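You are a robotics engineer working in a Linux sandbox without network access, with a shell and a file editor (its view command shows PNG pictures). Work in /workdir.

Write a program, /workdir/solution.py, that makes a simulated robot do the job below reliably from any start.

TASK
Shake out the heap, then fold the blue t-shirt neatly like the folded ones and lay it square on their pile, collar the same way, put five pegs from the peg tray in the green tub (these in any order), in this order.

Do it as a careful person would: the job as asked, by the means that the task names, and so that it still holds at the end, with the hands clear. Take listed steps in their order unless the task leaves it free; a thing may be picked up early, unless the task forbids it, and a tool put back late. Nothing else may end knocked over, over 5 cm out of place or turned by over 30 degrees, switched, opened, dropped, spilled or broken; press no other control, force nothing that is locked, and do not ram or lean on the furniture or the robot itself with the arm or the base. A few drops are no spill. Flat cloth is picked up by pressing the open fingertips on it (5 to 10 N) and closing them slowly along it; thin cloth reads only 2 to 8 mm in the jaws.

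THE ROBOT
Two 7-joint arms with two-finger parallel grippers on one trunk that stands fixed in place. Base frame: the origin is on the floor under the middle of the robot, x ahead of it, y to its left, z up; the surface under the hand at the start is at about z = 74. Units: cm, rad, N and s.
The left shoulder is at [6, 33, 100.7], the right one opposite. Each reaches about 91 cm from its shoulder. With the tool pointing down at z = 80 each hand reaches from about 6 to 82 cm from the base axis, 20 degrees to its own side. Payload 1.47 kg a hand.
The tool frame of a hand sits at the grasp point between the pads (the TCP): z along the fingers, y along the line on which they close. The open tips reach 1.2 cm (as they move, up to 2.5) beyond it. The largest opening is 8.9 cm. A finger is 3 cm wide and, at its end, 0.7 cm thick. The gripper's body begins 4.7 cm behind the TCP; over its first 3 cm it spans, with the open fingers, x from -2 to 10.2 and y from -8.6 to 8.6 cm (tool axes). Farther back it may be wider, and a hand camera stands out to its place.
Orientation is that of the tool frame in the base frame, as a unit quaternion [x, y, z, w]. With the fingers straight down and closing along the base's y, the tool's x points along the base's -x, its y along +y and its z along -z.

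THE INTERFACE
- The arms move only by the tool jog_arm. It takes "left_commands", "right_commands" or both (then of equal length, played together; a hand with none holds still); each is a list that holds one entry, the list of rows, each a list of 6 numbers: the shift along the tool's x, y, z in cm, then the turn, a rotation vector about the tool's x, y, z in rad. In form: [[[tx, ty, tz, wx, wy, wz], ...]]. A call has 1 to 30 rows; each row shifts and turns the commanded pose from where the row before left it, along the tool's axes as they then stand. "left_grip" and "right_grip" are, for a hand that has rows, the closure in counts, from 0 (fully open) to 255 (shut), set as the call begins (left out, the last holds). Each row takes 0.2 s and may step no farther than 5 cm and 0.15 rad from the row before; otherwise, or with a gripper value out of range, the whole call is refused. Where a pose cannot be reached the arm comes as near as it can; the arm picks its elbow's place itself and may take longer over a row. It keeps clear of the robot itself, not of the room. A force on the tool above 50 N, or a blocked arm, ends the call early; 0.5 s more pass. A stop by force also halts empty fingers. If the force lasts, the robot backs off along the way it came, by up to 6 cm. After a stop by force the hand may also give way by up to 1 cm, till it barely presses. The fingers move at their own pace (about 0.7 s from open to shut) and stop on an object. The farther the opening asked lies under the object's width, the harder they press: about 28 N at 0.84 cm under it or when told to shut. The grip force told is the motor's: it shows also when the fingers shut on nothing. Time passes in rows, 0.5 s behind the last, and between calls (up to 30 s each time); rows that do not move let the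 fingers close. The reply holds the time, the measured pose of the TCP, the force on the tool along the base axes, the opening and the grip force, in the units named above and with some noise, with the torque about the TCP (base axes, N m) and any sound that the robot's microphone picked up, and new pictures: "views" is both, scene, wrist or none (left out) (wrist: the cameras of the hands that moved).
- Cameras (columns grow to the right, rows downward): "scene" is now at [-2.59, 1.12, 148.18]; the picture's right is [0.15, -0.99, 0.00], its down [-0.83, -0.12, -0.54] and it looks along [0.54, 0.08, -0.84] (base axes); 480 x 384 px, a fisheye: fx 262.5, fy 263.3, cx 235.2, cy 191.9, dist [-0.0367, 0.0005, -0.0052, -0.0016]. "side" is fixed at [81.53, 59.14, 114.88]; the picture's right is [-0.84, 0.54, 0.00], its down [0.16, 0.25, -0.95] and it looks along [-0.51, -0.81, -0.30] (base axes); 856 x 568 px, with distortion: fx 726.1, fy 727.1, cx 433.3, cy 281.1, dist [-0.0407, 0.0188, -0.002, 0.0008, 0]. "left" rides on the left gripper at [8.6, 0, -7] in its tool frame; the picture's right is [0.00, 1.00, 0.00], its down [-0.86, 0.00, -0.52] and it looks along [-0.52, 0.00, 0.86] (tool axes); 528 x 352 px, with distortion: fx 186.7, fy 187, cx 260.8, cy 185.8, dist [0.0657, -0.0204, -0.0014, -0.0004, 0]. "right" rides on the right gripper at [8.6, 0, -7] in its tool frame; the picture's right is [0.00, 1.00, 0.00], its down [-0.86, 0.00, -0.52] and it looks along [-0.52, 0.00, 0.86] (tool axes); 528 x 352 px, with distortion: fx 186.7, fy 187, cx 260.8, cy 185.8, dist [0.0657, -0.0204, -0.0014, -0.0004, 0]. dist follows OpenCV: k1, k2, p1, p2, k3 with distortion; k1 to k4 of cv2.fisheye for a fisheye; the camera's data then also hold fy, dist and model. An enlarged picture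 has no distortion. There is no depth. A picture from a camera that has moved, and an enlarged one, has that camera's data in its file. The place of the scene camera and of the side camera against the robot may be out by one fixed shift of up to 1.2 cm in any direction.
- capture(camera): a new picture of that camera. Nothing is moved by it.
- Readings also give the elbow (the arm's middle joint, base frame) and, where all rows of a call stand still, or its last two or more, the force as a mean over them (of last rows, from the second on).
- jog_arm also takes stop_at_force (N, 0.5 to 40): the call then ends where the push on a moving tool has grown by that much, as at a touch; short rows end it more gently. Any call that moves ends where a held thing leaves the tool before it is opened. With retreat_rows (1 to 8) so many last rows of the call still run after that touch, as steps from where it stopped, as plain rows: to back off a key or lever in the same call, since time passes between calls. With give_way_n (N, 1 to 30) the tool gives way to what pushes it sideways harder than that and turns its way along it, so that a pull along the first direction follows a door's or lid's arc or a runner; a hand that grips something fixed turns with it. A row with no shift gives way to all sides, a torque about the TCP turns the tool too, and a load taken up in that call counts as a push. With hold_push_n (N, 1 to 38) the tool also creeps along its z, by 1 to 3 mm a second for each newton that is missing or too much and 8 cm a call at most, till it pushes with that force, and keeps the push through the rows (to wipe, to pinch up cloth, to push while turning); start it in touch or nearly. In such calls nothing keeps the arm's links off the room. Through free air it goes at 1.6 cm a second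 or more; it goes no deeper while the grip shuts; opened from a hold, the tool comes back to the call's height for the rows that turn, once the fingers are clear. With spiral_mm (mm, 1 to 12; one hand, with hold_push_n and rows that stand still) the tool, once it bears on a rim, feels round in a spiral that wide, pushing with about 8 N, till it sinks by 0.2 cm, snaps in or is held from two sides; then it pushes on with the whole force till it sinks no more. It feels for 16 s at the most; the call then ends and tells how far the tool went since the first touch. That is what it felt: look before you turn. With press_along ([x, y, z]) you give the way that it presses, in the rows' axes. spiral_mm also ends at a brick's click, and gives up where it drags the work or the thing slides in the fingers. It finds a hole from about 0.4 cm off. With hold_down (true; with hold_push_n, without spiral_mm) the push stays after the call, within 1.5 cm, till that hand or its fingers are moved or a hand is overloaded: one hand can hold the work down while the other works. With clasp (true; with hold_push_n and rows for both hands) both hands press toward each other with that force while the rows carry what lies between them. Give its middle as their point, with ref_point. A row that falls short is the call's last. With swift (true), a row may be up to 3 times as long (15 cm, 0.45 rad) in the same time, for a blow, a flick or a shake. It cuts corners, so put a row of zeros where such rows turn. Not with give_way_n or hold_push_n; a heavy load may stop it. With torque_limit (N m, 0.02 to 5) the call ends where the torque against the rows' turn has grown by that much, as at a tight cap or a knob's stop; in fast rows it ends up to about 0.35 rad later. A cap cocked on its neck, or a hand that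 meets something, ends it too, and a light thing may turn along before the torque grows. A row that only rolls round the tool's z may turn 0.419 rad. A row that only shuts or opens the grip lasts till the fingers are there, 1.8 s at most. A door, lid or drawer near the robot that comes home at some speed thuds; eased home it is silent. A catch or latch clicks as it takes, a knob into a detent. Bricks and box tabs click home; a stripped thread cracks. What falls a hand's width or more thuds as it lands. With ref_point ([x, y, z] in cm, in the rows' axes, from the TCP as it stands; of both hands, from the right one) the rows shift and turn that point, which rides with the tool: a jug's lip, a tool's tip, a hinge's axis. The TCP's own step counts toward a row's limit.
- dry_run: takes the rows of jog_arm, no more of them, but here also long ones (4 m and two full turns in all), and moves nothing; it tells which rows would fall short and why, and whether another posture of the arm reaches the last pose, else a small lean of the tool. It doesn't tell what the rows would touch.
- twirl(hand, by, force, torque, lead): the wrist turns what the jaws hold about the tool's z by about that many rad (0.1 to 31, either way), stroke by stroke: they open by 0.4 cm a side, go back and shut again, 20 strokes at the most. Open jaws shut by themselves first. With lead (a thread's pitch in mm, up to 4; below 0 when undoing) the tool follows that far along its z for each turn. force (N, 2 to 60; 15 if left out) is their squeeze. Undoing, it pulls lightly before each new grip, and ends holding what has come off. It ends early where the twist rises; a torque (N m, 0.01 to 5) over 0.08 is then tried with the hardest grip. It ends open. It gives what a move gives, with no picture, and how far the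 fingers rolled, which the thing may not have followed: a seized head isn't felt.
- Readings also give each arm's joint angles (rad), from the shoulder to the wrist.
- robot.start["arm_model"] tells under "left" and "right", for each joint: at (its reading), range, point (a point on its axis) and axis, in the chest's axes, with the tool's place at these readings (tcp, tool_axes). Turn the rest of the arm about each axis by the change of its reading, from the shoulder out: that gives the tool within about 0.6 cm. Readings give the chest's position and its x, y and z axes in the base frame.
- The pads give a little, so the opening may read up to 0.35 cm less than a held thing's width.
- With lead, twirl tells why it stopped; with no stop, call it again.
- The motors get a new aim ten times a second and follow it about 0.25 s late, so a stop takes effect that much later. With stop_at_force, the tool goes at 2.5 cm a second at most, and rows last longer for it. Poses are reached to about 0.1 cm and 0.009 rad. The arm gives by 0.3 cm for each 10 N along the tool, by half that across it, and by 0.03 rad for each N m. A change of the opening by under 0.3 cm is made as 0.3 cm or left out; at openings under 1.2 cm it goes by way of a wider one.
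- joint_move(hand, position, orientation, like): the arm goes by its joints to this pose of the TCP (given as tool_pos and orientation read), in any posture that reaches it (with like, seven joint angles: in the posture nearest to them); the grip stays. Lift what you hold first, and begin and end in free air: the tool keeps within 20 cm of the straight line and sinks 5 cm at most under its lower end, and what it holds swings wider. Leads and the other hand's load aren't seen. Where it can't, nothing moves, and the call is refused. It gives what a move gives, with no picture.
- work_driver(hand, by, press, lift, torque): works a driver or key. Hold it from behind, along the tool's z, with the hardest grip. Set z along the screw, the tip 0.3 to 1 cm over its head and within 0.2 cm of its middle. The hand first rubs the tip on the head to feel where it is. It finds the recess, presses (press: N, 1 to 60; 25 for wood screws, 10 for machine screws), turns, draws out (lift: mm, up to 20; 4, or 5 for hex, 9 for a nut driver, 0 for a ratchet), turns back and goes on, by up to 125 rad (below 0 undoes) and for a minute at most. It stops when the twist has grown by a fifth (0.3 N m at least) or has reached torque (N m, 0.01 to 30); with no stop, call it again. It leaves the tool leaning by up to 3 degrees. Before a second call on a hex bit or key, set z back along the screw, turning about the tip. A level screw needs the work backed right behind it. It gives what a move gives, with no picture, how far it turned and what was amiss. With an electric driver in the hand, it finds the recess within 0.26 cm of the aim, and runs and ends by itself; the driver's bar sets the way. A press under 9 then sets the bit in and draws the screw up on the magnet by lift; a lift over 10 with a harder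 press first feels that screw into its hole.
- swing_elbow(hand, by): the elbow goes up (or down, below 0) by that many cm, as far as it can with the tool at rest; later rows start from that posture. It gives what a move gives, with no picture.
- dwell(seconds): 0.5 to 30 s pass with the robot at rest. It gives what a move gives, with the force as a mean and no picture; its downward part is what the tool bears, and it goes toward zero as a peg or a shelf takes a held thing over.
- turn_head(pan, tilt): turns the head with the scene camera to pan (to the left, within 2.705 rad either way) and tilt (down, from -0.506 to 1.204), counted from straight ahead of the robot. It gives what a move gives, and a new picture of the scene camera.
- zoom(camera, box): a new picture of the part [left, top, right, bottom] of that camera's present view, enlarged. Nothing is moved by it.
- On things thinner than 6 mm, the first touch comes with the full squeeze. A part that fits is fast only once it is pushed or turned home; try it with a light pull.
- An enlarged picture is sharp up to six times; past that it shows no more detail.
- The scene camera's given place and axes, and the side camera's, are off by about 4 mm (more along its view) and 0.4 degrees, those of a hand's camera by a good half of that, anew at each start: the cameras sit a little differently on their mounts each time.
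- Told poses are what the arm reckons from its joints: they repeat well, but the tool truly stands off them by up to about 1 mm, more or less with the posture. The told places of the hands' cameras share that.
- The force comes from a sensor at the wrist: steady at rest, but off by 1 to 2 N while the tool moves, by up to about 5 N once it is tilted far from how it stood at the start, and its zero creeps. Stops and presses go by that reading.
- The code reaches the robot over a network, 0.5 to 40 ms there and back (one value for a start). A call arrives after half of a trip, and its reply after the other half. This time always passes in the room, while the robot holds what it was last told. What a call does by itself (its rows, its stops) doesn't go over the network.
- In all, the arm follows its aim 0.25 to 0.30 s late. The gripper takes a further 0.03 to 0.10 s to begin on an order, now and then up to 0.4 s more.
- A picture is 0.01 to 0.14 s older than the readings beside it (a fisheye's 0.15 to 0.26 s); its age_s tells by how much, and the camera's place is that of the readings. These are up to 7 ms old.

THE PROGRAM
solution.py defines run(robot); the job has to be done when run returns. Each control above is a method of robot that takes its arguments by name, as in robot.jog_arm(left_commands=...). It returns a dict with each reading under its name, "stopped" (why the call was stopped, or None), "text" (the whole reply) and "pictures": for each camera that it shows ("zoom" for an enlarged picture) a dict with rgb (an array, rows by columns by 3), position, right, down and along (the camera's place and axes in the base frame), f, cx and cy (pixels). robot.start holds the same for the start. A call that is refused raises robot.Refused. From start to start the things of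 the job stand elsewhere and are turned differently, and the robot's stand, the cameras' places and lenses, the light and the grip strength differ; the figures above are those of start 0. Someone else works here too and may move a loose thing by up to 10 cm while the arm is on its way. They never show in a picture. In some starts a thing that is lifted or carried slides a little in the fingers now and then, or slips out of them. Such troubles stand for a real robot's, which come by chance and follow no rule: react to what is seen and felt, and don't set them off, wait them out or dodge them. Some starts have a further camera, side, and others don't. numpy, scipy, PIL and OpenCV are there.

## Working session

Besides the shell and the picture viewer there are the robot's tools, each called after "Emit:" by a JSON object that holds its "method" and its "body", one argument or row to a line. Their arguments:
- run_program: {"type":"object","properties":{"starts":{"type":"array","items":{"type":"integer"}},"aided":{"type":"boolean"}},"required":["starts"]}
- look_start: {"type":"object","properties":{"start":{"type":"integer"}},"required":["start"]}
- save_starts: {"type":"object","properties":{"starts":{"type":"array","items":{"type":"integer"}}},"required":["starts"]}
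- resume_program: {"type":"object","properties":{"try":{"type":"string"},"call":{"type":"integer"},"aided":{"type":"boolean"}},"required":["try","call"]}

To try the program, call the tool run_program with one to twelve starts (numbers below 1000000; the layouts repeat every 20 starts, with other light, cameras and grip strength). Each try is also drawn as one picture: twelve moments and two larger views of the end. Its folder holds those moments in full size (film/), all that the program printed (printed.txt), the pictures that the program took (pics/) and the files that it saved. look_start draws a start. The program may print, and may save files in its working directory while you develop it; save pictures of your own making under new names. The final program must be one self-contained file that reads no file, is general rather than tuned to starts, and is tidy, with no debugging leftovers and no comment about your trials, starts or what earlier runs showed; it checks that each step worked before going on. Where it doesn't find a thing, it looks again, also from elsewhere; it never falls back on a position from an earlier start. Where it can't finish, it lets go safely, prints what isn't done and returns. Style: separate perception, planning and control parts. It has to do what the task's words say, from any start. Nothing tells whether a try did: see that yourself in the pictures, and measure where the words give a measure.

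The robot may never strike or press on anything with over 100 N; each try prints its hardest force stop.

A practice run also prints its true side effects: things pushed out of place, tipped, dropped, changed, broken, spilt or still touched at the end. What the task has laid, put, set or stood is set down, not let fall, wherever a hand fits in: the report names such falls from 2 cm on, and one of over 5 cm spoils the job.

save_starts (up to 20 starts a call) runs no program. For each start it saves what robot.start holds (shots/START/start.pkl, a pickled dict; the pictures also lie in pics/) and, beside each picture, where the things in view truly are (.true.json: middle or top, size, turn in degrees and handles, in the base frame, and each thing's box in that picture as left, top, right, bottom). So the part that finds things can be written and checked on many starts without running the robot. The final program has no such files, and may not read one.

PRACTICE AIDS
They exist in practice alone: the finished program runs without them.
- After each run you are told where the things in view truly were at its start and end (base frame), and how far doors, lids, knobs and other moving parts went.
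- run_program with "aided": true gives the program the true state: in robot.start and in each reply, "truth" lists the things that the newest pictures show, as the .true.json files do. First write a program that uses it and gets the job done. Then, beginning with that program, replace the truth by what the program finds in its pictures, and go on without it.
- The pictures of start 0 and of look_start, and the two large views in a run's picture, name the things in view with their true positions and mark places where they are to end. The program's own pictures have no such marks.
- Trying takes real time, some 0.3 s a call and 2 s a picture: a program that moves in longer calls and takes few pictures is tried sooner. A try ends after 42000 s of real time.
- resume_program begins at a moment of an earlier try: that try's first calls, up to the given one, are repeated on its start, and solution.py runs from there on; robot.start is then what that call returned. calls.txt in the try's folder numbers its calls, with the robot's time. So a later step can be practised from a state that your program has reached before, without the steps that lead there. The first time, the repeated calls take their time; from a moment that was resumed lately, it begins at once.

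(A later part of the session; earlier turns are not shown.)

```bash
cd /workdir && cat dev/src/d_plan.py dev/src/e_ctl.py
```

```text
# ---------------------------------------------------------------- planning

TIP = 2.5          # how far the nearly shut fingertips reach beyond the TCP
STRETCH = 63.0     # the longest distance from shoulder to wrist that is used
REACH = 85.0       # how far from its shoulder a hand can pinch on the table
SHELF = (57, 124)  # the hand's axis stays in front of this x or under this z
DROP = 65.5        # how far the neck hangs below a pinch at the hem
HANG = TABLE + DROP + 4
DOWN = np.diag([1.0, -1.0, -1.0])
SHOULDER = {hand: vec(6, 33 * side, 100.7) for hand, side in SIDE.items()}


def aim(xy, z, yaw=0.0, lean=0.0, tilt=0.0):
    """A goal for a hand: its fingertips' place, the bearing of its camera, its least lean and its sideways tilt."""
    return vec(xy[0], xy[1], z, yaw, lean, tilt)


PARK = {"left": aim((42, 48), 102), "right": aim((42, -32), 102)}


def lean_needed(hand, tip):
    """The least lean away from the shoulder with which the fingertips reach a point, clear of the shelves."""
    offset = tip - SHOULDER[hand]
    lean = np.linspace(0, 2.2, 221)
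    out = norm(offset[:2]) - (24.7 + TIP) * np.sin(lean) - 7.6 * np.cos(lean)
    up = offset[2] + (24.7 + TIP) * np.cos(lean) - 7.6 * np.sin(lean)
    back = np.linspace(0, 30, 31)[:, None]
    x = tip[0] - back * np.sin(lean) * unit(offset[:2])[0]
    z = tip[2] + back * np.cos(lean)
    spare = np.minimum(STRETCH - np.hypot(out, up), np.maximum(SHELF[0] - x, SHELF[1] - z).min(0))
    return lean[np.argmax(spare >= 0) if spare.max() >= 0 else np.argmax(spare)]


def tool_pose(hand, goal):
    """The TCP's position and axes for an aim."""
    tip, (yaw, lean, tilt) = goal[:3], goal[3:]
    outward = unit((tip - SHOULDER[hand])[:2])
    upright = turn([0, 0, yaw]) @ turn([tilt, 0, 0]) @ DOWN
    needed = lean_needed(hand, tip)
    if needed > 0:
        lean = max(lean, needed - min(np.arcsin(upright[:2, 2] @ outward), 0))
    axes = turn(lean * vec(outward[1], -outward[0], 0)) @ upright
    return tip - TIP * axes[:, 2], axes


def solve_arm(hand, model, chest, goal):
    """Joint angles for an aim, near the posture with the elbow up and the wrist unwound."""
    position, axes = tool_pose(hand, goal)
    towards = bearing(goal[:2] - SHOULDER[hand][:2])
    angles = vec(0, -0.2, 0, 1.8, 0, 1.5, SIDE[hand] * (goal[3] - towards))
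    for _ in range(60):
        spin, shift, joints = np.eye(3), np.array(chest, float), []
        for point, axis, change in zip(np.array(model["point"]), np.array(model["axis"]), angles - model["at"]):
            joints.append((spin @ point + shift, spin @ axis))
            own = turn(unit(axis) * change)
            shift, spin = shift + spin @ (point - own @ point), spin @ own
        tcp = spin @ model["tcp"] + shift
        error = np.r_[(position - tcp) / 30, rotvec(axes @ (spin @ np.transpose(model["tool_axes"])).T)]
        jacobian = np.array([np.r_[np.cross(axis, tcp - point) / 30, axis] for point, axis in joints]).T
        step = jacobian.T @ np.linalg.solve(jacobian @ jacobian.T + 0.003 * np.eye(6), error)
        angles = np.clip(angles + step * min(1, 0.3 / (np.abs(step).max() + 1e-9)), *np.transpose(model["range"]))
    return angles


def closure(opening):
    return int(np.interp(opening, [0, 4.0, 4.75, 5.4, 8.87], [245, 140, 120, 100, 0])) if opening else 255


def abreast(frame, u, half, z, angle=0.0):
    """Aims for both hands, to either side of a frame's axis and turned inward by an angle."""
    return {hand: aim(frame.at(u, side * half), z, frame.yaw - side * angle) for hand, side in SIDE.items()}


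class Pinch:
    """Open fingertips set astride an edge of the cloth: level, with the outer one a little lower."""

    def __init__(self, hand, point, outward, yaw=None, opening=4.7, lean=0.0, z=TABLE + 0.2):
        self.hand, self.point, self.outward, self.opening = hand, point, outward, opening
        self.radius = norm(point - SHOULDER[hand][:2])
        towards = bearing(point - SHOULDER[hand][:2])
        wanted = towards if yaw is None else yaw
        twist = wanted + wrap(bearing(outward) - QUARTER - wanted, np.pi) - towards
        self.lean = max(lean, lean_needed(hand, vec(*point, z)))
        free = max(np.arcsin(0.08 / max(self.lean, 0.08)), 0.15)
        half_turns = np.round(twist / np.pi) if self.lean < 0.3 else 0
        twist = np.clip(half_turns * np.pi + np.clip(wrap(twist, np.pi), -free, free), -2.85, 2.85)
        self.aim = aim(point, z, towards + twist, lean)
        for _ in range(3):
            closing = tool_pose(hand, self.aim)[1][:, 1]
            self.aim[5] += np.arcsin(closing[2]) + 0.07 * np.clip(2 * closing[:2] @ outward, -1, 1)

    def possible(self, room):
        fingers = Box(self.point, self.aim[3], (3, self.opening + 1.4))
        return self.radius <= REACH and room.clearance(resample(fingers.corners(), 1)).min() > 0.8


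def pinch_near(hand, cloth, room, spot, outward, inset, within=5.0, **options):
    """A pinch at a spot of the cloth's edge or else at the nearest one where the fingers have room, or None."""
    gaps = distances(cloth.points, spot)
    order = np.argsort(gaps)[:np.sum(gaps < within)]
    for point, normal in [(spot, outward)] + list(zip(cloth.points[order], cloth.outward[order])):
        pinch = Pinch(hand, point - inset * normal, normal, **options)
        if pinch.possible(room):
            return pinch
    return None


def pinch_tip(cloth, room, merits):
    """A pinch at a pointed part of the cloth. The merits tell by hand how welcome each point of the outline is."""
    hands = list(merits)
    merit = np.array([merits[hand] + 6 * cloth.bend + 17 * cloth.broad_bend for hand in hands])
    for which, i in zip(*np.unravel_index(np.argsort(-merit, axis=None)[:np.isfinite(merit).sum()], merit.shape)):
        outward = cloth.pointing(cloth.points[i])
        pinch = Pinch(hands[which], cloth.points[i] - 1.8 * outward, outward, opening=5.4)
        if pinch.possible(room):
            return pinch
    raise Trouble("no part of the shirt can be reached")


def pinch_farthest(hands, cloth, room, place):
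    """A pinch at the tip that lies farthest from a place, by the nearest of these hands."""
    return pinch_tip(cloth, room, {hand: 2 * distances(cloth.points, place) - 0.02 * distances(cloth.points, SHOULDER[hand][:2])
                                   for hand in hands})


def pinch_lowest(cloth, room, tips, takers):
    """A pinch at the tip that hung lowest, by the hand on its side; a hand that has just taken one rather stays."""
    x, y = cloth.points.T
    held, middle = np.mean(list(tips.values()), 0)
    middle += 4 * SIDE[takers[-1]] if takers else 0
    return pinch_tip(cloth, room, {hand: np.where((side * (y - middle) >= 0) & (x < held - 8),
                                                  -x - 6 * takers[-2:].count(hand) * (takers[-1:] == [hand]), -np.inf)
                                   for hand, side in SIDE.items()})


def pinch_hem(corners, cloth, room):
    """Pinches at both corners of a hem that points to the robot or to its right, or None."""
    across = unit(corners["left"] - corners["right"])
    outward = leftward(across)
    pinches = [pinch_near(hand, cloth, room, corners[hand], unit(outward + side * across), 1.3, 3.5,
                          yaw=bearing(-outward) - side * 1.5 * QUARTER) for hand, side in SIDE.items()]
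    return pinches if all(pinches) else None


def pinch_shoulder(hand, side, frame, cloth, room, widest, **options):
    """A pinch as far out on the top edge of a sleeve as the fingers have room."""
    u, v = frame.local(cloth.points).T
    fit = (u < 22) & (side * v > 15) & (side * v < widest) & (cloth.outward @ frame.u < 0.1)
    for i in np.argsort(np.where(fit, 0.25 * u - side * v, np.inf))[:fit.sum()]:
        pinch = Pinch(hand, cloth.points[i] - 0.7 * cloth.outward[i], cloth.outward[i], **options)
        if pinch.possible(room):
            return pinch
    raise Trouble("a sleeve can't be reached")


def pinch_side(hand, side, frame, cloth, room, places, **options):
    """A pinch on a side edge, at the first of these u at which the fingers have room."""
    for u in places:
        v = side * (cloth.reach(frame, 1, side, u) - 0.9)
        if side * v > 8:
            pinch = Pinch(hand, frame.at(u, v), side * frame.v, **options)
            if pinch.possible(room):
                return pinch
    raise Trouble("an edge of the shirt can't be reached")


def plan_middle(room):
    """A frame at the table's edge, midway between the linen tray and the things to the right."""
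    right = max(box.corners()[:, 1].max() for box in (room.peg_tray, room.tub))
    return Frame((room.edge, np.clip((room.tray.corners()[:, 1].min() + right) / 2, -5, 20)), 0)


def plan_lane(room):
    """Where to lay the shirt out: its collar near, its sleeves within reach, and with room for the fingers."""
    u, v = np.transpose([(9, 27), (13, 30), (18, 30), (23, 29), (28, 28), (32, 26), (36, 26), (42, 23), (48, 21)])
    best = np.inf, None
    for x in np.arange(room.edge + 4.5, max(room.edge + 5, 33), 2.5):
        for y in np.arange(-8, 22, 0.5):
            for yaw in np.arange(-0.15, 0.16, 0.05):
                lane = Frame((x, y), yaw)
                crowding = np.maximum(4 - room.clearance(lane.at(u, np.outer([1, 0.7, -0.7, -1], v))), 0)
                radius = max(norm(lane.at(12, -side * 28) - SHOULDER[hand][:2]) for hand, side in SIDE.items())
                cost = 0.3 * (crowding ** 2).sum() + 0.5 * max(radius - REACH + 4, 0) ** 2
                best = min(best, (cost + 100 * yaw ** 2 + 0.3 * x + 0.25 * y, lane), key=lambda pair: pair[0])
    return best[1]


class Flap:
    """A part of the shirt that both hands turn over a crease. The crease's frame has u toward the flap."""

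    def __init__(self, crease, grips, span, short):
        self.crease, self.grips, self.span = crease, grips, span
        self.places = {hand: crease.local(grip[:2]) for hand, grip in grips.items()}
        self.further = dict.fromkeys(SIDE, -short)

    def aims(self, swing, height):
        """The hands at a swing from 1 (the flap out flat) to -1 (over), and at a share of the flap's width up."""
        aims = {}
        for hand, (radius, v) in self.places.items():
            yaw, lean = self.grips[hand][3:5]
            point = self.crease.at(radius * swing + min(swing, 0) * self.further[hand], v)
            twist = wrap(yaw - self.crease.yaw - QUARTER, np.pi)
            if abs(twist) > 1.1:
                twist = SIDE[hand] * (twist * SIDE[hand] % np.pi)
            yaw += (twist if swing > 0 else np.clip(twist, -0.95, 0.95)) * swing - twist
            aims[hand] = aim(point, TABLE + 0.9 + height * radius + 1.3 * (swing < 0), yaw, lean)
        return aims

    def overshoot(self, cloth):
        """How far the cloth still reaches beyond the crease on each hand's side."""
        along = np.arange(*self.span, 2.0)
        beyond = np.array([cloth.reach(self.crease, 0, 1, v) for v in along])
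        seen = beyond > -8
        log('   beyond', beyond)  #DEV
        if seen.sum() < 3:
            raise Trouble("the crease is not in sight")
        ends = {hand: np.clip(place[1], *self.span) for hand, place in self.places.items()}
        return {hand: np.average(beyond[seen], weights=np.exp(-(2.4 * (along[seen] - end) / np.ptp(along)) ** 2))
                for hand, end in ends.items()}


# ----------------------------------------------------------------- control

class Arms:
    """Moves the hands by aims for their fingertips, and takes pictures."""

    def __init__(self, robot):
        self.robot, self.state = robot, robot.start
        self.aims = {hand: aim(self.tip(hand), self.tip(hand)[2]) for hand in SIDE}
        self.holding = set()
        self.view, self.mount_error = None, np.zeros(6)
        self.calls = 0; self.reply = robot.start  #DEV

    def call(self, name, **arguments):
        reply = getattr(self.robot, name)(**arguments)
        self.calls += 1; self.reply = reply  #DEV
        if reply.get('stopped') and 'stop_at_force' not in arguments: log('   STOPPED', name, reply['stopped'])  #DEV
        if "left_tool_pos" in reply:
            self.state = reply
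        return reply

    def note(self, tag):  #DEV
        r = self.state  #DEV
        log(f"[{self.calls} {r['clock']}s {time.time() - _T0:.0f}] {tag} L", self.tip('left'), r['left_opening'], vec(*r['left_force']), 'R', self.tip('right'), r['right_opening'], vec(*r['right_force']), 'j1j3', vec(*r['left_joint angles'])[[0, 2]], vec(*r['right_joint angles'])[[0, 2]])  #DEV
        t = self.truth()  #DEV
        if t: log('      hem', t['own_corners'][:2], 'slv', t['own_corners'][2:], 'neck', t['neck'], 'open', t['lies_open'], 'top', t['top_z'])  #DEV
    def truth(self, name='blue t-shirt'):  #DEV
        return next((t for t in self.reply.get('truth', []) if t['name'] == name), None)  #DEV
    def pose(self, hand):
        return vec(*self.state[hand + "_tool_pos"]), Rotation.from_quat(self.state[hand + "_orientation"]).as_matrix()

    def tip(self, hand):
        position, axes = self.pose(hand)
        return position + TIP * axes[:, 2]

    def span(self):
        return norm(self.tip("left") - self.tip("right"))

    def opening(self, hand):
        return self.state[hand + "_opening"]

    def tension(self):
        """How hard the hands pull on each other, both together."""
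        across = unit(self.tip("left") - self.tip("right"))
        return float((vec(*self.state["right_force"]) - vec(*self.state["left_force"])) @ across)

    def links(self):
        """Both arms as thick rods: their ends and their radius."""
        rods = []
        for hand in SIDE:
            position, axes = self.pose(hand)
            elbow, flange = vec(*self.state[hand + "_elbow"]), position - 24.7 * axes[:, 2]
            wrist = flange - 7.6 * unit(np.cross(axes[:, 2], np.cross(flange - elbow, axes[:, 2])))
            rods += [(SHOULDER[hand], elbow, 8), (elbow, wrist, 8), (flange, position - 8 * axes[:, 2], 6),
                     (position - 8 * axes[:, 2], position + TIP * axes[:, 2], 3.5),
                     (position - 7 * axes[:, 2], position + axes @ vec(9, 0, -7), 3.5)]
        return rods

    def shifted(self, hand, xy=(0, 0), z=0.0):
        return self.aims[hand] + vec(*xy, z, 0, 0, 0)

    def lift(self, hands):
        """Raises these hands above all that stands on the table."""
        low = {hand: self.shifted(hand, z=TABLE + 14 - self.aims[hand][2]) for hand in hands
               if self.tip(hand)[2] < TABLE + 12}
        if low:
            self.move(low)

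    def take_posture(self, goals):
        """Brings empty hands to their aims by the joints, which also sets the elbows up again."""
        self.lift(goals)
        waiting = sorted(goals, key=lambda hand: SIDE[hand] * (self.aims[hand][1] - goals[hand][1]))
        for hand in waiting * 2:
            if hand in waiting and self._joint_move(hand, goals[hand]):
                waiting.remove(hand)
        if waiting:
            self.move({hand: goals[hand] for hand in waiting})

    def _joint_move(self, hand, goal):
        position, axes = tool_pose(hand, goal)
        like = solve_arm(hand, self.robot.start["arm_model"][hand], self.state["chest position"], goal)
        try:
            reply = self.call("joint_move", hand=hand, position=position.tolist(), like=like.tolist(),
                              orientation=Rotation.from_matrix(axes).as_quat().tolist())
        except self.robot.Refused as e:  #DEV
            log('   REFUSED', hand, goal, e); return False  #DEV
        except self.robot.Refused:
            return False
        if norm(self.tip(hand) - goal[:3]) > 2:
            self.aims[hand][:3] = self.tip(hand)
            raise Trouble("an arm was stopped on its way: " + str(reply["stopped"]))
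        if np.abs(like - reply[hand + '_joint angles']).max() > 1: log('   POSTURE', hand, goal, like, reply[hand + '_joint angles'])  #DEV
        self.aims[hand] = goal.copy()
        return True

    def park(self, hands=SIDE):
        """Puts empty hands aside, out of the head's view of the table."""
        self.take_posture({hand: PARK[hand] for hand in hands if norm(self.tip(hand) - PARK[hand][:3]) > 1})

    def _path(self, waypoints, hands, step, twist):
        """Row by row: the leg of the way, and for each moving hand its position, its axes and its aim."""
        now = {hand: np.r_[self.tip(hand), self.aims[hand][3:]] for hand in hands}
        slack = {hand: rotvec(self.pose(hand)[1] @ tool_pose(hand, now[hand])[1].T) for hand in hands}
        rows = [{hand: self.pose(hand) + (now[hand],) for hand in hands}]
        for leg, waypoint in enumerate(waypoints):
            goal = {hand: waypoint.get(hand, now[hand]) for hand in hands}
            count = max(1, int(np.ceil(max(norm((goal[hand] - now[hand])[:3]) for hand in hands) / step)),
                        int(max(abs(goal[hand][3] - now[hand][3]) for hand in hands) / 0.8))
            for share in np.arange(1, count + 1) / count:
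                start, end = rows[-1], {}
                for hand in hands:
                    target = now[hand] + (goal[hand] - now[hand]) * share
                    axes = turn(slack[hand] * (1 - share)) @ tool_pose(hand, target)[1]
                    end[hand] = target[:3] - TIP * axes[:, 2], rotvec(start[hand][1].T @ axes), target
                parts = max(max(norm(end[hand][1]), norm(end[hand][0] - start[hand][0]) / 35) for hand in hands)
                for part in np.linspace(0, 1, 1 + max(1, int(np.ceil(parts / twist))))[1:]:
                    rows.append({hand: (start[hand][0] + (end[hand][0] - start[hand][0]) * part,
                                        start[hand][1] @ turn(end[hand][1] * part), end[hand][2]) for hand in hands})
                    rows[-1]["leg"] = leg
            now, slack = goal, {hand: np.zeros(3) for hand in hands}
        return rows[1:]

    def move(self, *waypoints, step=4.5, jaws=None, **options):
        """Goes through the waypoints, each a dict of aims by hand. False where a touch that was asked for ends it."""
        hands = [hand for hand in SIDE if any(hand in waypoint for waypoint in waypoints)]
        for hand, opening in (jaws or {}).items():
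            options[hand + "_grip"] = closure(opening)
        for _ in range(4):
            row = self._play(self._path(waypoints, hands, step, 0.4 if options.get("swift") else 0.135), hands, options)
            if row is None:
                return True
            if self.state["stopped"]:
                if "stop_at_force" in options:
                    return False
                raise Trouble("a hand was stopped on its way: " + self.state["stopped"])
            waypoints = waypoints[row["leg"]:]
            self.call("jog_arm", **{hand + "_commands": [[[0, 0, -0.7, 0, 0, 0]] * 2] for hand in hands})
        raise Trouble("a place was out of reach")

    def _play(self, rows, hands, options):
        """Sends the rows. If they end early, gives the one at which that happened."""
        for first in range(0, len(rows), 30):
            batch, arguments = rows[first:first + 30], dict(options)
            for hand in hands:
                poses = [self.pose(hand)] + [row[hand][:2] for row in batch]
                steps = [np.r_[axes.T @ (there - here), rotvec(axes.T @ next_axes)]
                         for (here, axes), (there, next_axes) in zip(poses, poses[1:])]
                if first and len(steps) < 30 and not options.get("swift"):
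                    steps = [steps[0] / 2] * 2 + steps[1:]
                most = vec(14.9, 0.44) if options.get("swift") else vec(4.99, 0.149)
                steps = [step / max(1, norm(step[:3]) / most[0], norm(step[3:]) / most[1]) for step in steps]
                arguments[hand + "_commands"] = [[step.tolist() for step in steps]]
            stopped = self.call("jog_arm", **arguments)["stopped"]
            off = [max(norm(self.pose(hand)[0] - row[hand][0]) for hand in hands) for row in batch]
            ended = bool(stopped) or off[-1] > 1.5
            row = batch[np.argmin(off)] if ended else batch[-1]
            self.aims.update({hand: row[hand][2] for hand in hands})
            if ended:
                if not stopped: log('   SHORT', [(hand, batch[-1][hand][2], self.tip(hand), self.state[hand + '_joint angles']) for hand in hands], [l for l in self.state['text'].split('\n') if 'row' in l])  #DEV
                return row
        return None

    def nudge(self, shifts, rest=2, **options):
        """Shifts hands without turning them, by the rows given in base axes, and lets them come to rest."""
        for hand, rows in shifts.items():
            options[hand + "_commands"] = [[[*(self.pose(hand)[1].T @ row), 0, 0, 0] for row in rows] + [[0] * 6] * rest]
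        stopped = self.call("jog_arm", **options)["stopped"]
        for hand in shifts:
            self.aims[hand] = np.r_[self.tip(hand), self.aims[hand][3:]]
        if stopped:
            raise Trouble("a hand was stopped on its way: " + stopped)

    def still(self, hands, rows=1, jaws=None, **options):
        """Rows without motion, to work the jaws or to press."""
        for hand in hands:
            options[hand + "_commands"] = [[[0] * 6] * rows]
            if jaws is not None:
                options[hand + "_grip"] = closure(jaws)
        self.call("jog_arm", **options)

    def pinch(self, pinches, push=7):
        """Presses the fingertips on the cloth and shuts them along it; a hand that gets nothing tries further in."""
        log('   pinch', [(p.hand, p.aim[:2], np.degrees(p.aim[3]), p.lean, p.aim[5]) for p in pinches])  #DEV
        self.take_posture({pinch.hand: pinch.aim + vec(0, 0, 15, 0, 0, 0) for pinch in pinches})
        for attempt in range(3):
            near = {pinch.hand: pinch.aim + vec(*-0.8 * attempt * pinch.outward, 1.2 + 1.6 * np.sin(pinch.lean), 0, 0, 0)
                    for pinch in pinches}
            self.move({hand: goal + vec(0, 0, 4, 0, 0, 0) for hand, goal in near.items()}, near,
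                      jaws={pinch.hand: pinch.opening for pinch in pinches})
            down = unit(-sum(self.pose(hand)[1][2] for hand in near)).tolist()
            self.still(near, 6, hold_push_n=push, press_along=down)
            self.still(near, 6, jaws=0, hold_push_n=push, press_along=down)
            self.note('shut')  #DEV
            self.holding |= {hand for hand in near if self.opening(hand) > 0.1}
            pinches = [pinch for pinch in pinches if pinch.hand not in self.holding]
            if not pinches:
                return
            log('   MISS', [p.hand for p in pinches])  #DEV
            self.still([pinch.hand for pinch in pinches], jaws=2)
        raise Trouble("the fingers did not get hold of the cloth")

    def release(self, hands, away=None, opening=2.4):
        """Opens the jaws and slides them off the cloth."""
        hands = list(hands)
        self.still(hands, jaws=opening)
        self.holding -= set(hands)
        if away is not None:
            self.move({hand: self.shifted(hand, away[hand], 0.5) for hand in hands}, step=1.5)

    def tighten(self, enough, stride, widest=80):
        """Moves the hands apart until the cloth between them pulls that much harder."""
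        across = unit(self.tip("left") - self.tip("right"))
        self.still(SIDE, 3)
        slack, pull = self.tension(), 0.0
        while pull < enough and self.span() < widest:
            step = np.interp(pull, [0.2 * enough, 0.7 * enough], [stride, 1.2])
            self.nudge({hand: [side * across * step / 2] for hand, side in SIDE.items()})
            pull = self.tension() - slack
            log('   span', self.span(), 'pull', pull, 'slack', slack)  #DEV

    def shake(self, stroke, times):
        """Swings the holding hands to and fro, fast."""
        rows = [stroke, -stroke] * times
        self.nudge({hand: rows for hand in self.holding}, 3, swift=True)

    def look(self):
        self.view = Picture(self.call("turn_head", pan=0.15, tilt=0.8)["pictures"]["scene"])

    def capture(self, hand):
        return Picture(self.call("capture", camera=hand)["pictures"][hand])

    def zoom(self, points):
        """An enlarged picture from the head that holds these points of the table."""
        pixels, size = self.view.project(at_height(np.array(points, float), TABLE)), self.view.rgb.shape[1::-1]
        box = np.r_[np.clip(pixels.min(0), 0, size), np.clip(pixels.max(0), 0, size)]
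        reply = self.call("zoom", camera="scene", box=[int(side) for side in box])
        return Picture(reply["pictures"]["zoom"], self.mount_error)
```

```bash
cd /workdir && sed -n 1,290p dev/src/f_job.py
```

```text
# --------------------------------------------------------------------- job

PEGS = 5
FRONT_CONTRAST = 0.02
ROOM_TO_SPARE = vec(1.6, 0.9)  # the loose shirt is folded this much longer and wider than the pressed ones


class Job:
    """The steps of the task."""

    def __init__(self, robot):
        self.arms = Arms(robot)
        self.room = self.middle = self.tray_home = None
        self.tray_moved = False

    # looking

    def search(self, hand, find, name):
        """Looks for a thing with the head, then with a hand's camera from several places."""
        side = SIDE[hand]
        thing = find(self.arms.zoom(Box((48, side * 42), 0, (52, 70)).corners()))
        for spot in ((48, side * 36), (66, side * 33), (48, 5), (68, side * 5)):
            if not thing:
                self.arms.take_posture({hand: aim(spot, 106)})
                thing = find(self.arms.capture(hand))
        if not thing:
            raise Trouble(name + " can't be found")
        return thing

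    def home_in(self, hand, find, name, guess, z, ahead=0.0, tolerance=2.5):
        """Brings a hand over a thing and finds it with that hand's camera, until it is where it was expected."""
        for _ in range(6):
            goal = {hand: aim(guess.at(ahead, 0), z, guess.yaw)}
            if hand in self.arms.holding or norm(self.arms.tip(hand)[:2] - guess.origin) < 12:
                self.arms.lift(goal)
                self.arms.move(goal)
            else:
                self.arms.take_posture(goal)
            picture = self.arms.capture(hand)
            thing = find(picture, window(guess.origin, norm(guess.size) / 2 + 11))
            if thing and norm(thing.origin - guess.origin) < tolerance and abs(wrap(thing.yaw - guess.yaw, np.pi)) < 0.3:
                return thing, picture
            guess = thing or self.search(hand, lambda picture: find(picture, WHOLE_TABLE), name)
        raise Trouble(name + " can't be made out")

    def see_pile(self, guess, top):
        pile, picture = self.home_in("left", lambda picture, box: find_pile(picture, top - 0.3, box), "the pile",
                                     guess, top + 27, ahead=6)
        return pile, find_linen_tray(picture, pile)

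    def see(self, z=TABLE + 0.6, wide=False):
        """The loose shirt as it lies now."""
        half = 62 if wide else 39
        picture = self.arms.zoom([self.middle.at(-6, half), self.middle.at(-6, -half), self.middle.at(72, 0)])
        return Cloth(picture, self.room, self.arms.links(), z)

    def survey(self):
        """Finds the things on the table with the hands' cameras and sets the head's camera right by them."""
        arms = self.arms
        arms.park()
        arms.look()
        pile = self.search("left", lambda picture: find_pile(picture, TABLE + 3), "the pile")
        arms.take_posture({"left": aim(pile.origin, TABLE + 22)})
        arms.move({"left": aim(pile.origin, TABLE + 13)}, jaws={"left": 0})
        arms.move({"left": aim(pile.origin, TABLE + 1)}, stop_at_force=3)
        top = arms.tip("left")[2]
        arms.move({"left": aim(pile.origin, TABLE + 16)})
        arms.still(["left"], jaws=8)
        pile, tray = self.see_pile(pile, top)
        seen = find_pile(arms.zoom(Box(pile.origin, 0, (52, 48)).corners()), top - 0.3, window(pile.origin, 28))
        shift = outline_shift(arms.view, seen.outline, pile.outline) if seen else np.zeros(2)
        anchors = [(vec(*pile.at(8, 4) + shift, top), vec(*pile.at(8, 4), top))] if seen else []

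        row = Box.around(np.vstack([peg.corners() for peg in self.search("right", find_pegs, "the pegs")]))
        arms.take_posture({"right": aim(row.origin + [1, 3], TABLE + 22)})
        picture = arms.capture("right")
        pegs = find_pegs(picture, window(row.origin, 24), 0.1) or self.search("right", find_pegs, "the pegs")
        peg_tray = find_peg_tray(picture, pegs)
        tub = self.search("right", find_tub, "the tub")
        tub = self.home_in("right", find_tub, "the tub", tub, TABLE + 20, tolerance=4)[0]
        arms.park(["right"])
        seen = find_pegs(arms.zoom(Box(peg_tray.origin, 0, (30, 34)).corners()), window(peg_tray.origin, 18), 0.1)
        if len(seen) == len(pegs):
            anchors.append([vec(*np.mean([peg.origin for peg in some], 0), PEG_LEVEL) for some in (seen, pegs)])
        if anchors:
            arms.mount_error = find_mount_error(arms.view, *np.array(anchors).transpose(1, 0, 2))
        arms.park()
        edge = find_table_edge(arms.zoom(Box((25, 8), 0, (30, 44)).corners()), 8)
        self.room, self.tray_home = Room(edge, pile, top, tray, peg_tray, tub), tray
        self.middle = plan_middle(self.room)
        log('survey edge', edge, 'top', top, 'pile', pile, 'tray', tray, 'pegs', peg_tray, 'tub', tub, 'middle', self.middle, 'lane', plan_lane(self.room))  #DEV
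        log('   anchors', [a - b for a, b in anchors], arms.mount_error[:3], np.degrees(arms.mount_error[3:]))  #DEV

    # shaking out

    def trail(self, hand):
        """Shakes the shirt from one hand and draws it out on the table, so that what hung lowest lies nearest."""
        arms, side = self.arms, SIDE[hand]
        start = Frame((self.room.edge, min(self.middle.origin[1], 5) if hand == "left" else self.middle.origin[1]), 0)
        at = lambda frame, u, v, z: {hand: aim(frame.at(u, side * v), TABLE + z)}
        arms.move({hand: arms.shifted(hand, z=10)}, at(self.middle, 22, 4, 50), at(self.middle, 19, 4, 78))
        arms.shake(vec(0, 0, 11), 3)
        arms.note('hang')  #DEV
        arms.move(at(start, 10, 1, 77), at(self.middle, 48, 11, 41), at(self.middle, 55, 13, 20), step=4)

    def take_far_end(self, hand):
        """With one hand holding the shirt, the other takes the part that is farthest from it."""
        self.trail(hand)
        self.arms.note('trailed')  #DEV
        self.arms.pinch([pinch_farthest([OTHER[hand]], self.see(), self.room, self.arms.tip(hand)[:2])])

    def take_ends(self):
        """Picks the heap up and gets each hand on a far end of the shirt."""
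        arms = self.arms
        cloth = self.see(wide=True)
        first = pinch_farthest(SIDE, cloth, self.room, cloth.middle + [3, 0])
        arms.pinch([first])
        self.trail(first.hand)
        arms.move({first.hand: arms.shifted(first.hand, z=-15)})
        held = arms.tip(first.hand)[:2]
        arms.release([first.hand])
        arms.park()
        arms.note('trailed')  #DEV
        second = pinch_farthest(SIDE, self.see(), self.room, held)
        arms.pinch([second])
        self.take_far_end(second.hand)

    def shake_open(self, offset=(0, 0)):
        """Holds the shirt up taut, shakes it and lays it down away from the robot, without letting go."""
        arms, frame = self.arms, Frame(self.middle.origin + offset, 0)
        half = np.clip(arms.span() / 2 - 2, 12, 21)
        arms.move({hand: arms.shifted(hand, z=6) for hand in SIDE}, abreast(frame, 22, half, TABLE + 40),
                  abreast(frame, 19, half, HANG))
        arms.tighten(2.4, 4)
        half = arms.span() / 2 - 0.9
        arms.move(abreast(frame, 19, half, HANG))
        arms.shake(vec(9, 0, 6), 2)
        arms.note('two-hand hang')  #DEV
        arms.move(abreast(frame, 8, half, HANG), abreast(frame, 8, half, HANG - 10), abreast(frame, 34, half, TABLE + 33),
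                  abreast(frame, 51, min(half, 24), TABLE + 13), abreast(frame, 54, min(half, 21), TABLE + 5), step=4)
        arms.note('laid')  #DEV

    def take_hem(self):
        """Shakes the shirt open and regrasps it, round by round, until the hands have the corners of its hem."""
        arms, takers, offset = self.arms, [], np.zeros(2)
        for _ in range(10):
            if time.time() - _T0 > 6000: raise Trouble('DEV front end took too long')  #DEV
            self.shake_open(offset)
            cloth, tips = self.see(), {hand: arms.tip(hand)[:2] for hand in SIDE}
            corners = find_hem(cloth, tips)
            pinches = corners and pinch_hem(corners, cloth, self.room)
            log('   next', 'HEM' if pinches else 'hem out of reach' if corners else 'lowest')  #DEV
            if pinches:
                arms.release(SIDE)
                return arms.pinch(pinches)
            if corners and not offset.any():
                offset = np.clip(self.middle.at(19, 0) - np.mean(list(corners.values()), 0), [-4, -8], [4, 8])
                continue
            pinch, offset = pinch_lowest(cloth, self.room, tips, takers), np.zeros(2)
            takers.append(pinch.hand)
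            start_afresh = len(takers) % 4 == 0
            arms.release(SIDE if start_afresh else [pinch.hand])
            arms.park([OTHER[pinch.hand]] if start_afresh else [])
            arms.pinch([pinch])
            if start_afresh:
                self.take_far_end(pinch.hand)
        raise Trouble("the shirt's hem did not come out")

    def hang_by_hem(self, lane):
        """Lifts the shirt by its hem, pulls that straight and shakes it. Gives half the distance between the hands."""
        arms = self.arms
        now = wrap(bearing(arms.tip("left") - arms.tip("right")) - QUARTER)
        half, centre = min(arms.span() / 2 - 1, 20.5), (arms.tip("left") + arms.tip("right"))[:2] / 2
        arms.move({hand: arms.shifted(hand, z=7) for hand in SIDE},
                  abreast(Frame((centre + lane.at(22, 0)) / 2, (now + lane.yaw) / 2), 0, half, TABLE + 26, QUARTER),
                  abreast(lane, 22, half, TABLE + 45, QUARTER), abreast(lane, 20, half, HANG, QUARTER))
        arms.tighten(2.2, 1.6, widest=50)
        half = arms.span() / 2 - 0.4
        arms.move(abreast(lane, 20, half, HANG, QUARTER))
        arms.shake(vec(9, 0, 7), 2)
        arms.note('hem hang')  #DEV
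        arms.call('capture', camera='scene')  #DEV
        return half

    def lay_out(self, lane, half):
        """Lays the upper part of the shirt, held by its hem, along the lane. Gives its frame if it lies flat."""
        arms = self.arms
        arms.move(abreast(lane, -3, half, HANG, QUARTER), abreast(lane, -2, half, HANG - 6, QUARTER),
                  abreast(lane, 49, half, TABLE + 14, 1.05), step=3.5)
        arms.note('hem lay')  #DEV
        body = find_body(self.see(), lane)
        return body if body and half > 18.5 and body.origin[0] > self.room.edge else None

    def front_is_up(self, body):
        contrast = scoop_contrast(self.arms.zoom(Box(body.at(6, 0), 0, (26, 30)).corners()), body)
        t = self.arms.truth(); front = t and t['own_corners'][0][1] < t['own_corners'][1][1]; log('   FACING', f'{contrast:.4f}', 'truth front', front)  #DEV
        if t: return front  #DEV
        return contrast > FRONT_CONTRAST

    def change_hands(self, half):
        """Turns the hanging shirt round: lays its hem down sideways and takes each corner with the other hand."""
        arms = self.arms
        right = max(box.corners()[:, 1].max() for box in (self.room.peg_tray, self.room.tub))
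        end = Frame((self.room.edge + 5.5 + half, max(right + 8, -7)), -QUARTER)
        arms.move(abreast(Frame(end.at(-20, -3), -0.3), 0, half, TABLE + 52, QUARTER),
                  abreast(Frame(end.at(-26, -1), -0.9), 0, half, TABLE + 37, QUARTER),
                  abreast(end, -28, half, TABLE + 25, QUARTER), abreast(end, -8, half, TABLE + 8, 1.0),
                  abreast(end, -3, half, TABLE + 3, 0.8), abreast(end, 0, half, TABLE + 2.4, 0.8), step=3.5)
        arms.note('sideways')  #DEV
        arms.release(SIDE, dict.fromkeys(SIDE, 2 * end.u))
        arms.park()
        cloth = self.see()
        corners = {hand: cloth.tip(end.u - side * end.v, end.at(1.5, -side * (half + 0.5)), 6) for hand, side in SIDE.items()}
        pinches = all(corner is not None for corner in corners.values()) and pinch_hem(corners, cloth, self.room)
        if not pinches:
            raise Trouble("the hem's corners can't be reached")
        arms.pinch(pinches)

    def spread(self):
        """Shakes the heap out and lays the shirt on its front, collar near, still held by its hem. Gives its frame."""
        arms, lane = self.arms, plan_lane(self.room)
        foot = Frame(lane.at(self.room.edge - lane.origin[0], 0), lane.yaw)
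        self.take_ends()
        self.take_hem()
        failures = 0
        for _ in range(7):
            if time.time() - _T0 > 7800: raise Trouble('DEV front end took too long')  #DEV
            half = self.hang_by_hem(foot)
            body = self.lay_out(Frame(lane.at(1.5 * (failures % 2), 0), lane.yaw), half)
            if body is None:
                failures += 1
                if failures % 2 == 0:
                    self.take_hem()
            elif self.front_is_up(body):
                arms.move(abreast(foot, 43, half, TABLE + 31, QUARTER), abreast(foot, 24, half, HANG - 6, QUARTER))
                self.change_hands(half)
            else:
                return body
        raise Trouble("the shirt did not come to lie flat")

    # folding

    def turn_over(self, flap):
        """Carries a raised flap over, draws it on until the crease is in its place, and lets it go."""
        arms = self.arms
        arms.move(flap.aims(0, 0.85), flap.aims(-0.55, 0.5), flap.aims(-1, 0.12), step=2.4)
        for _ in range(4):
            beyond = flap.overshoot(self.see(TABLE + 1))
            log('   overshoot', beyond, 'further', flap.further, 'tension', arms.tension())  #DEV
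            if max(beyond.values()) < 0.45 and min(beyond.values()) > -1:
                break
            again = bool(min(beyond.values()) < -1)
            for hand, error in beyond.items():
                flap.further[hand] += np.clip(1.7 * error, -8, 8) - 2 * again if again else np.clip(1.7 * error, -0.5, 8)
            arms.move(*[flap.aims(-0.3, 0.6), flap.aims(0.15, 0.85), flap.aims(-0.55, 0.5)] * again,
                      flap.aims(-1, 0.12), step=2)
        arms.move(flap.aims(-1, 0), step=1.5)
        arms.release(SIDE, dict.fromkeys(SIDE, -2.2 * flap.crease.u), 2.2)
        arms.park()

    def fold_across(self, body, length):
        """Folds the hem, which the hands hold, back to the shoulders."""
        arms = self.arms
        grips = {hand: aim(body.at(DROP, body.local(arms.tip(hand)[:2])[1] - side * 0.3), TABLE, body.yaw - side * 1.05)
                 for hand, side in SIDE.items()}
        flap = Flap(Frame(body.at(length, 0), body.yaw), grips, (-19, 19), 10.5)
        arms.move(flap.aims(0.4, 0.65), step=2.5)
        self.turn_over(flap)
        arms.note('crossed')  #DEV

    def see_folded(self, frame):
        """The partly folded shirt and its frame, from the collar to the middle of the crease."""
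        cloth = self.see(TABLE + 1)
        collar = find_collar(cloth, frame)
        if collar is None:
            log('   NO COLLAR'); collar = frame.origin  #DEV
        if collar is None:  #DEV
            raise Trouble("the collar is not in sight")
        frame = Frame(collar, frame.yaw)
        length = np.nanmedian([cloth.reach(frame, 0, 1, v) for v in (-9, -5, 0, 5, 9)])
        log('   folded', frame, 'length', length, [cloth.reach(frame, 0, 1, v) for v in (20, 12, 0, -12, -20)], 'left', [cloth.reach(frame, 1, 1, u) for u in range(4, 36, 5)], 'right', [cloth.reach(frame, 1, -1, u) for u in range(4, 36, 5)])  #DEV
        if not 28 < length < 44:
            raise Trouble("the shirt is not folded to its length")
        return cloth, frame, length

    def fold_side(self, frame, hand, half_width):
        """Folds one side in, with its sleeve."""
        arms, side = self.arms, SIDE[hand]
        cloth, frame, length = self.see_folded(frame)
        end = np.nanmin([cloth.reach(frame, 0, 1, side * 19), length + 3])
```

```bash
cd /workdir && sed -n 290,540p dev/src/f_job.py
```

```text
        end = np.nanmin([cloth.reach(frame, 0, 1, side * 19), length + 3])
        pinches = [pinch_shoulder(OTHER[hand], side, frame, cloth, self.room, 29, opening=4.4, lean=0.65),
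                   pinch_side(hand, side, frame, cloth, self.room, np.arange(end - 2.4, end - 9, -0.5),
                              yaw=frame.yaw, opening=4.4, z=TABLE + 0.3)]
        arms.pinch(pinches)
        crease = Frame(frame.at(0, side * half_width), frame.yaw + side * QUARTER)
        grips = {pinch.hand: pinch.aim - vec(*1.8 * abs(pinch.outward @ crease.u) * crease.u, 0, 0, 0, 0) for pinch in pinches}
        flap = Flap(crease, grips, sorted((-side * 7, -side * (length - 2))), 2)
        arms.move(flap.aims(0.8, 0.4), step=2.2)
        self.turn_over(flap)
        arms.note('side ' + hand)  #DEV
        return frame

    def fold(self, frame):
        length, width = self.room.pile.size + ROOM_TO_SPARE
        self.fold_across(frame, length)
        for hand in ("right", "left"):
            frame = self.fold_side(frame, hand, width / 2)
        return frame

    # stacking

    def see_packet(self, frame):
        """The folded shirt, with its frame along the middle between its sides."""
        cloth, frame, length = self.see_folded(frame)
        along = np.arange(9, length - 3, 2.0)
        left, right = (np.array([cloth.reach(frame, 1, side, u) for u in along]) for side in (1, -1))
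        seen = (left > 8) & (right > 8)
        if seen.sum() < 4 or np.median((left + right)[seen]) > self.room.pile.size[1] + 6:
            raise Trouble("the shirt is not folded to its width")
        slope, offset = np.polyfit(along[seen], (left - right)[seen] / 2, 1)
        return cloth, Frame(frame.at(0, offset), frame.yaw + slope), length

    def slide_tray(self, to):
        """Slides the linen tray, with its pile, by the middle of its right rim."""
        arms, room = self.arms, self.room
        tray = room.tray
        rim = lambda centre, z: {"left": aim(centre - tray.v * (tray.size[1] / 2 - 0.05 + 0.25 * (z - TABLE - 0.55)),
                                             z, tray.yaw, 0, 0.25)}
        arms.take_posture(rim(tray.origin, TABLE + 15))
        arms.move(rim(tray.origin, TABLE + 3.5), jaws={"left": 2.3})
        arms.move(rim(tray.origin, TABLE + 0.55), step=2, stop_at_force=5)
        arms.still(["left"], jaws=0)
        arms.note('rim')  #DEV
        held = 0.25 < arms.opening("left") < 1.1 and arms.tip("left")[2] < TABLE + 1
        if held:
            arms.move(rim(to, TABLE + 0.55), step=1.5)
            shift = to - tray.origin
            room.tray, room.pile = Box(to, tray.yaw, tray.size), Box(room.pile.origin + shift, room.pile.yaw, room.pile.size)
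        arms.still(["left"], jaws=2.3)
        arms.move(rim(room.tray.origin, TABLE + 14))
        return held

    def draw_aside(self, frame, shift):
        """Slides the folded shirt to the right by its edge."""
        arms = self.arms
        cloth, frame, length = self.see_packet(frame)
        arms.pinch([pinch_side("left", -1, frame, cloth, self.room, np.arange(8, 15), opening=5.4, lean=0.65),
                    pinch_side("right", -1, frame, cloth, self.room, np.arange(length - 4, length - 10, -1),
                               yaw=frame.yaw, opening=5.4)])
        arms.move({hand: arms.shifted(hand, (0, -1), 0.8) for hand in SIDE},
                  {hand: arms.shifted(hand, (0, -shift), 0.8) for hand in SIDE}, step=1.5)
        arms.release(SIDE, dict.fromkeys(SIDE, vec(0, -1)), 3)
        arms.park()
        arms.note('drawn aside')  #DEV
        return Frame(frame.origin + [0, -shift], frame.yaw)

    def bring_pile(self, frame):
        """Brings the pile to where both hands reach it, beside the folded shirt."""
        room = self.room
        to = vec(max(room.edge + 18, 44.5), min(42.5, room.tray.origin[1]))
        cloth, frame, _ = self.see_packet(frame)
        crowding = 4 - Box(to, room.tray.yaw, room.tray.size).gap(cloth.points).min()
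        if crowding > 1:
            frame = self.draw_aside(frame, crowding + 0.5)
        for _ in range(3):
            room.pile, room.tray = self.see_pile(room.pile, room.top)
            log('   pile', room.pile, 'tray', room.tray)  #DEV
            if norm(room.tray.origin - to) < 1.5:
                return frame
            if norm(room.tray.origin - self.tray_home.origin) < 12 and not self.tray_moved:
                self.tray_home = room.tray
            self.tray_moved |= self.slide_tray(to)
        raise Trouble("the linen tray did not come along")

    def stack(self, frame):
        """Lifts the folded shirt by its crease and lays it on the pile, collar first, which turns its front up."""
        arms, room = self.arms, self.room
        frame = self.bring_pile(frame)
        arms.park()
        cloth, frame, length = self.see_packet(frame)
        grips = {hand: side * (cloth.reach(frame, 1, side, length - 4) - 2.3) for hand, side in SIDE.items()}
        ends = {hand: cloth.reach(frame, 0, 1, v, 1.5) for hand, v in grips.items()}
        if np.isnan([*grips.values(), *ends.values()]).any():
            raise Trouble("the folded shirt is not in sight")
        arms.pinch([Pinch(hand, frame.at(ends[hand] - 1.4, grips[hand]), frame.u, frame.yaw + QUARTER, 6.5,
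                          z=TABLE + 0.3) for hand in SIDE])
        if min(arms.opening(hand) for hand in SIDE) < 0.45: log('   THIN GRIP')  #DEV

        def hold(base, u, z, skew=0.0):
            return {hand: aim(base.at(u + skew * (ends[hand] - length), grips[hand] - side * 0.2), z, base.yaw + QUARTER)
                    for hand, side in SIDE.items()}

        arms.move(hold(frame, length - 2.5, TABLE + 7, skew=1), hold(frame, length - 14, room.top + length + 4), step=2.5)
        arms.note('packet hang')  #DEV
        pile, top = room.pile, room.top
        far, near = pile.size[0] / 2 + 0.5, -length / 2 + 1.2
        arms.move(hold(pile, far, top + length + 3), step=3)
        arms.still(SIDE, 3)
        arms.note('above'); arms.call('capture', camera='scene')  #DEV
        arms.move(hold(pile, far - 0.5, top + length - 2.5), hold(pile, far - 7.5, top + length - 6.5), step=2)
        arms.note('touch'); arms.call('capture', camera='scene')  #DEV
        arms.move(hold(pile, near + 4.5, top + 8), hold(pile, near, top + 2, 1), step=2)
        arms.note('laid'); arms.call('capture', camera='scene')  #DEV
        arms.release(SIDE, opening=3.2)
        arms.move({hand: arms.shifted(hand, -3 * pile.u, 4) for hand in SIDE}, step=2)
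        arms.park(["right"])

    def check_stack(self):
        """How far the edges of the shirt on the pile are from the pile's, at most."""
        arms, pile = self.arms, self.room.pile
        arms.take_posture({"left": aim(pile.at(7, 0), self.room.top + 32, pile.yaw)})
        arms.still(["left"], jaws=8)
        stack = find_pile(arms.capture("left"), self.room.top + 1.5, window(pile.origin, 32))
        arms.zoom(Box(pile.origin, 0, (50, 46)).corners()); arms.note('stacked'); log(arms.truth(), [t for t in arms.reply.get('truth', []) if 'folded' in t['name']][:1])  #DEV
        try: arms.call('capture', camera='side')  #DEV
        except arms.robot.Refused: pass  #DEV
        if not stack:
            return np.inf
        local = pile.local(stack.outline)
        off = np.r_[local.max(0) - pile.size / 2, -local.min(0) - pile.size / 2]
        log('   STACK far,left,near,right', off, stack)  #DEV
        return np.abs(off).max()

    def return_tray(self):
        for _ in range(3):
            if self.tray_moved:
                self.tray_moved = not self.slide_tray(self.tray_home.origin)
        self.arms.park()

    # pegs

    def loose_peg(self, picture, box):
        """Of the pegs that are not in the tub, the one nearest to the middle of a window."""
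        pegs = [peg for peg in find_pegs(picture, box, 0.1 if box[1] - box[0] < 50 else 0.2)
                if self.room.tub.gap(peg.origin) > 0]
        return min(pegs, key=lambda peg: norm(peg.origin - [np.mean(box[:2]), np.mean(box[2:])]), default=None)

    def move_peg(self, guess, slot):
        """Puts the loose peg that is nearest to a guess in the tub. Tells whether it got there."""
        arms, room = self.arms, self.room
        peg = self.home_in("right", self.loose_peg, "a peg", guess, TABLE + 12, tolerance=1.2)[0]
        arms.move({"right": aim(peg.origin, TABLE + 3.5, peg.yaw)}, jaws={"right": 3.2})
        arms.move({"right": aim(peg.origin, TABLE + 0.8, peg.yaw)}, step=1.5, stop_at_force=6)
        if arms.tip("right")[2] < TABLE + 1.6:
            arms.still(["right"], jaws=0.8)
        arms.note('peg')  #DEV
        if not 1.1 < arms.opening("right") < 2.3:
            arms.still(["right"], jaws=3.2)
            return False
        arms.holding.add("right")
        room.tub = self.home_in("right", find_tub, "the tub", room.tub, TABLE + 13)[0]
        place = lambda z: {"right": aim(room.tub.at(0, slot), z, room.tub.yaw)}
        arms.move(place(TABLE + 5))
        arms.move(place(TABLE + 0.8), step=1.5, stop_at_force=3)
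        arrived = arms.opening("right") > 1.1
        arms.note('in tub')  #DEV
        arms.release(["right"], opening=2.6)
        arms.lift(["right"])
        return arrived

    def put_pegs(self):
        """Gives the number of pegs that are in the tub."""
        done = 0
        for _ in range(3 * PEGS):
            if done == PEGS:
                break
            tray = self.room.peg_tray
            guess = Box(tray.at(0, 8 - 4 * done), tray.yaw, (7, 2))
            try:
                done += self.move_peg(guess, (-2.6, 2.6, 0, -1.3, 1.3)[done])
            except Trouble:
                log('TROUBLE peg', sys.exc_info()[1])  #DEV
                self.let_go()
        self.arms.park()
        return done

    # the whole

    def let_go(self):
        """Sets down what the hands still hold, in the middle of the table, and puts them aside."""
        arms = self.arms
        for _ in range(3):
            try:
                arms.holding = {hand for hand in arms.holding if 0.1 < arms.opening(hand) < 2.3}
                empty = set(SIDE) - arms.holding
                if empty:
                    arms.release(empty, opening=3)
                    arms.park(empty)
                if any(arms.tip(hand)[2] > TABLE + 4 for hand in arms.holding):
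                    half = min(arms.span() / 2, 14) if len(arms.holding) == 2 else 0
                    z = max(arms.tip(hand)[2] for hand in arms.holding)
                    for u, height in ((22, max(z, TABLE + 20)), (40, TABLE + 16), (44, TABLE + 3)):
                        aims = abreast(self.middle, u, half, height)
                        arms.move({hand: np.r_[aims[hand][:3], arms.aims[hand][3], 0, 0] for hand in arms.holding})
                if arms.holding:
                    arms.release(arms.holding, opening=3)
                return arms.park()
            except Trouble:
                log('TROUBLE let_go', sys.exc_info()[1])  #DEV
                continue

    def shirt(self):
        """Shakes out, folds and stacks the shirt. Gives what is amiss, if anything."""
        amiss = None
        for _ in range(3):
            if time.time() - _T0 > 3500: break  #DEV
            try:
                self.return_tray()
                self.arms.park()
                self.stack(self.fold(self.spread()))
                self.check_stack()
                return None
            except Trouble as trouble:
                amiss = str(trouble)
                log('TROUBLE', amiss); self.arms.note('trouble'); self.arms.call('capture', camera='scene')  #DEV
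                self.let_go()
        return amiss


def run(robot):
    job = Job(robot)
    try:
        job.survey()
        amiss = job.shirt()
        job.return_tray()
        if time.time() - _T0 > 10300: return log('DEV no pegs', amiss)  #DEV
        if amiss: log('DEV pegs anyway', amiss); amiss = None  #DEV
        if amiss:
            print("Not done: the shirt is not on the pile and the pegs are not in the tub, as", amiss)
        elif job.put_pegs() < PEGS:
            print("Not done: not all pegs are in the tub")
    except Trouble as trouble:
        job.let_go()
        print("Not done:", trouble)
    except Exception:  #DEV
        import traceback; log(traceback.format_exc()); print(traceback.format_exc())  #DEV
    job.arms.note('end')  #DEV
```

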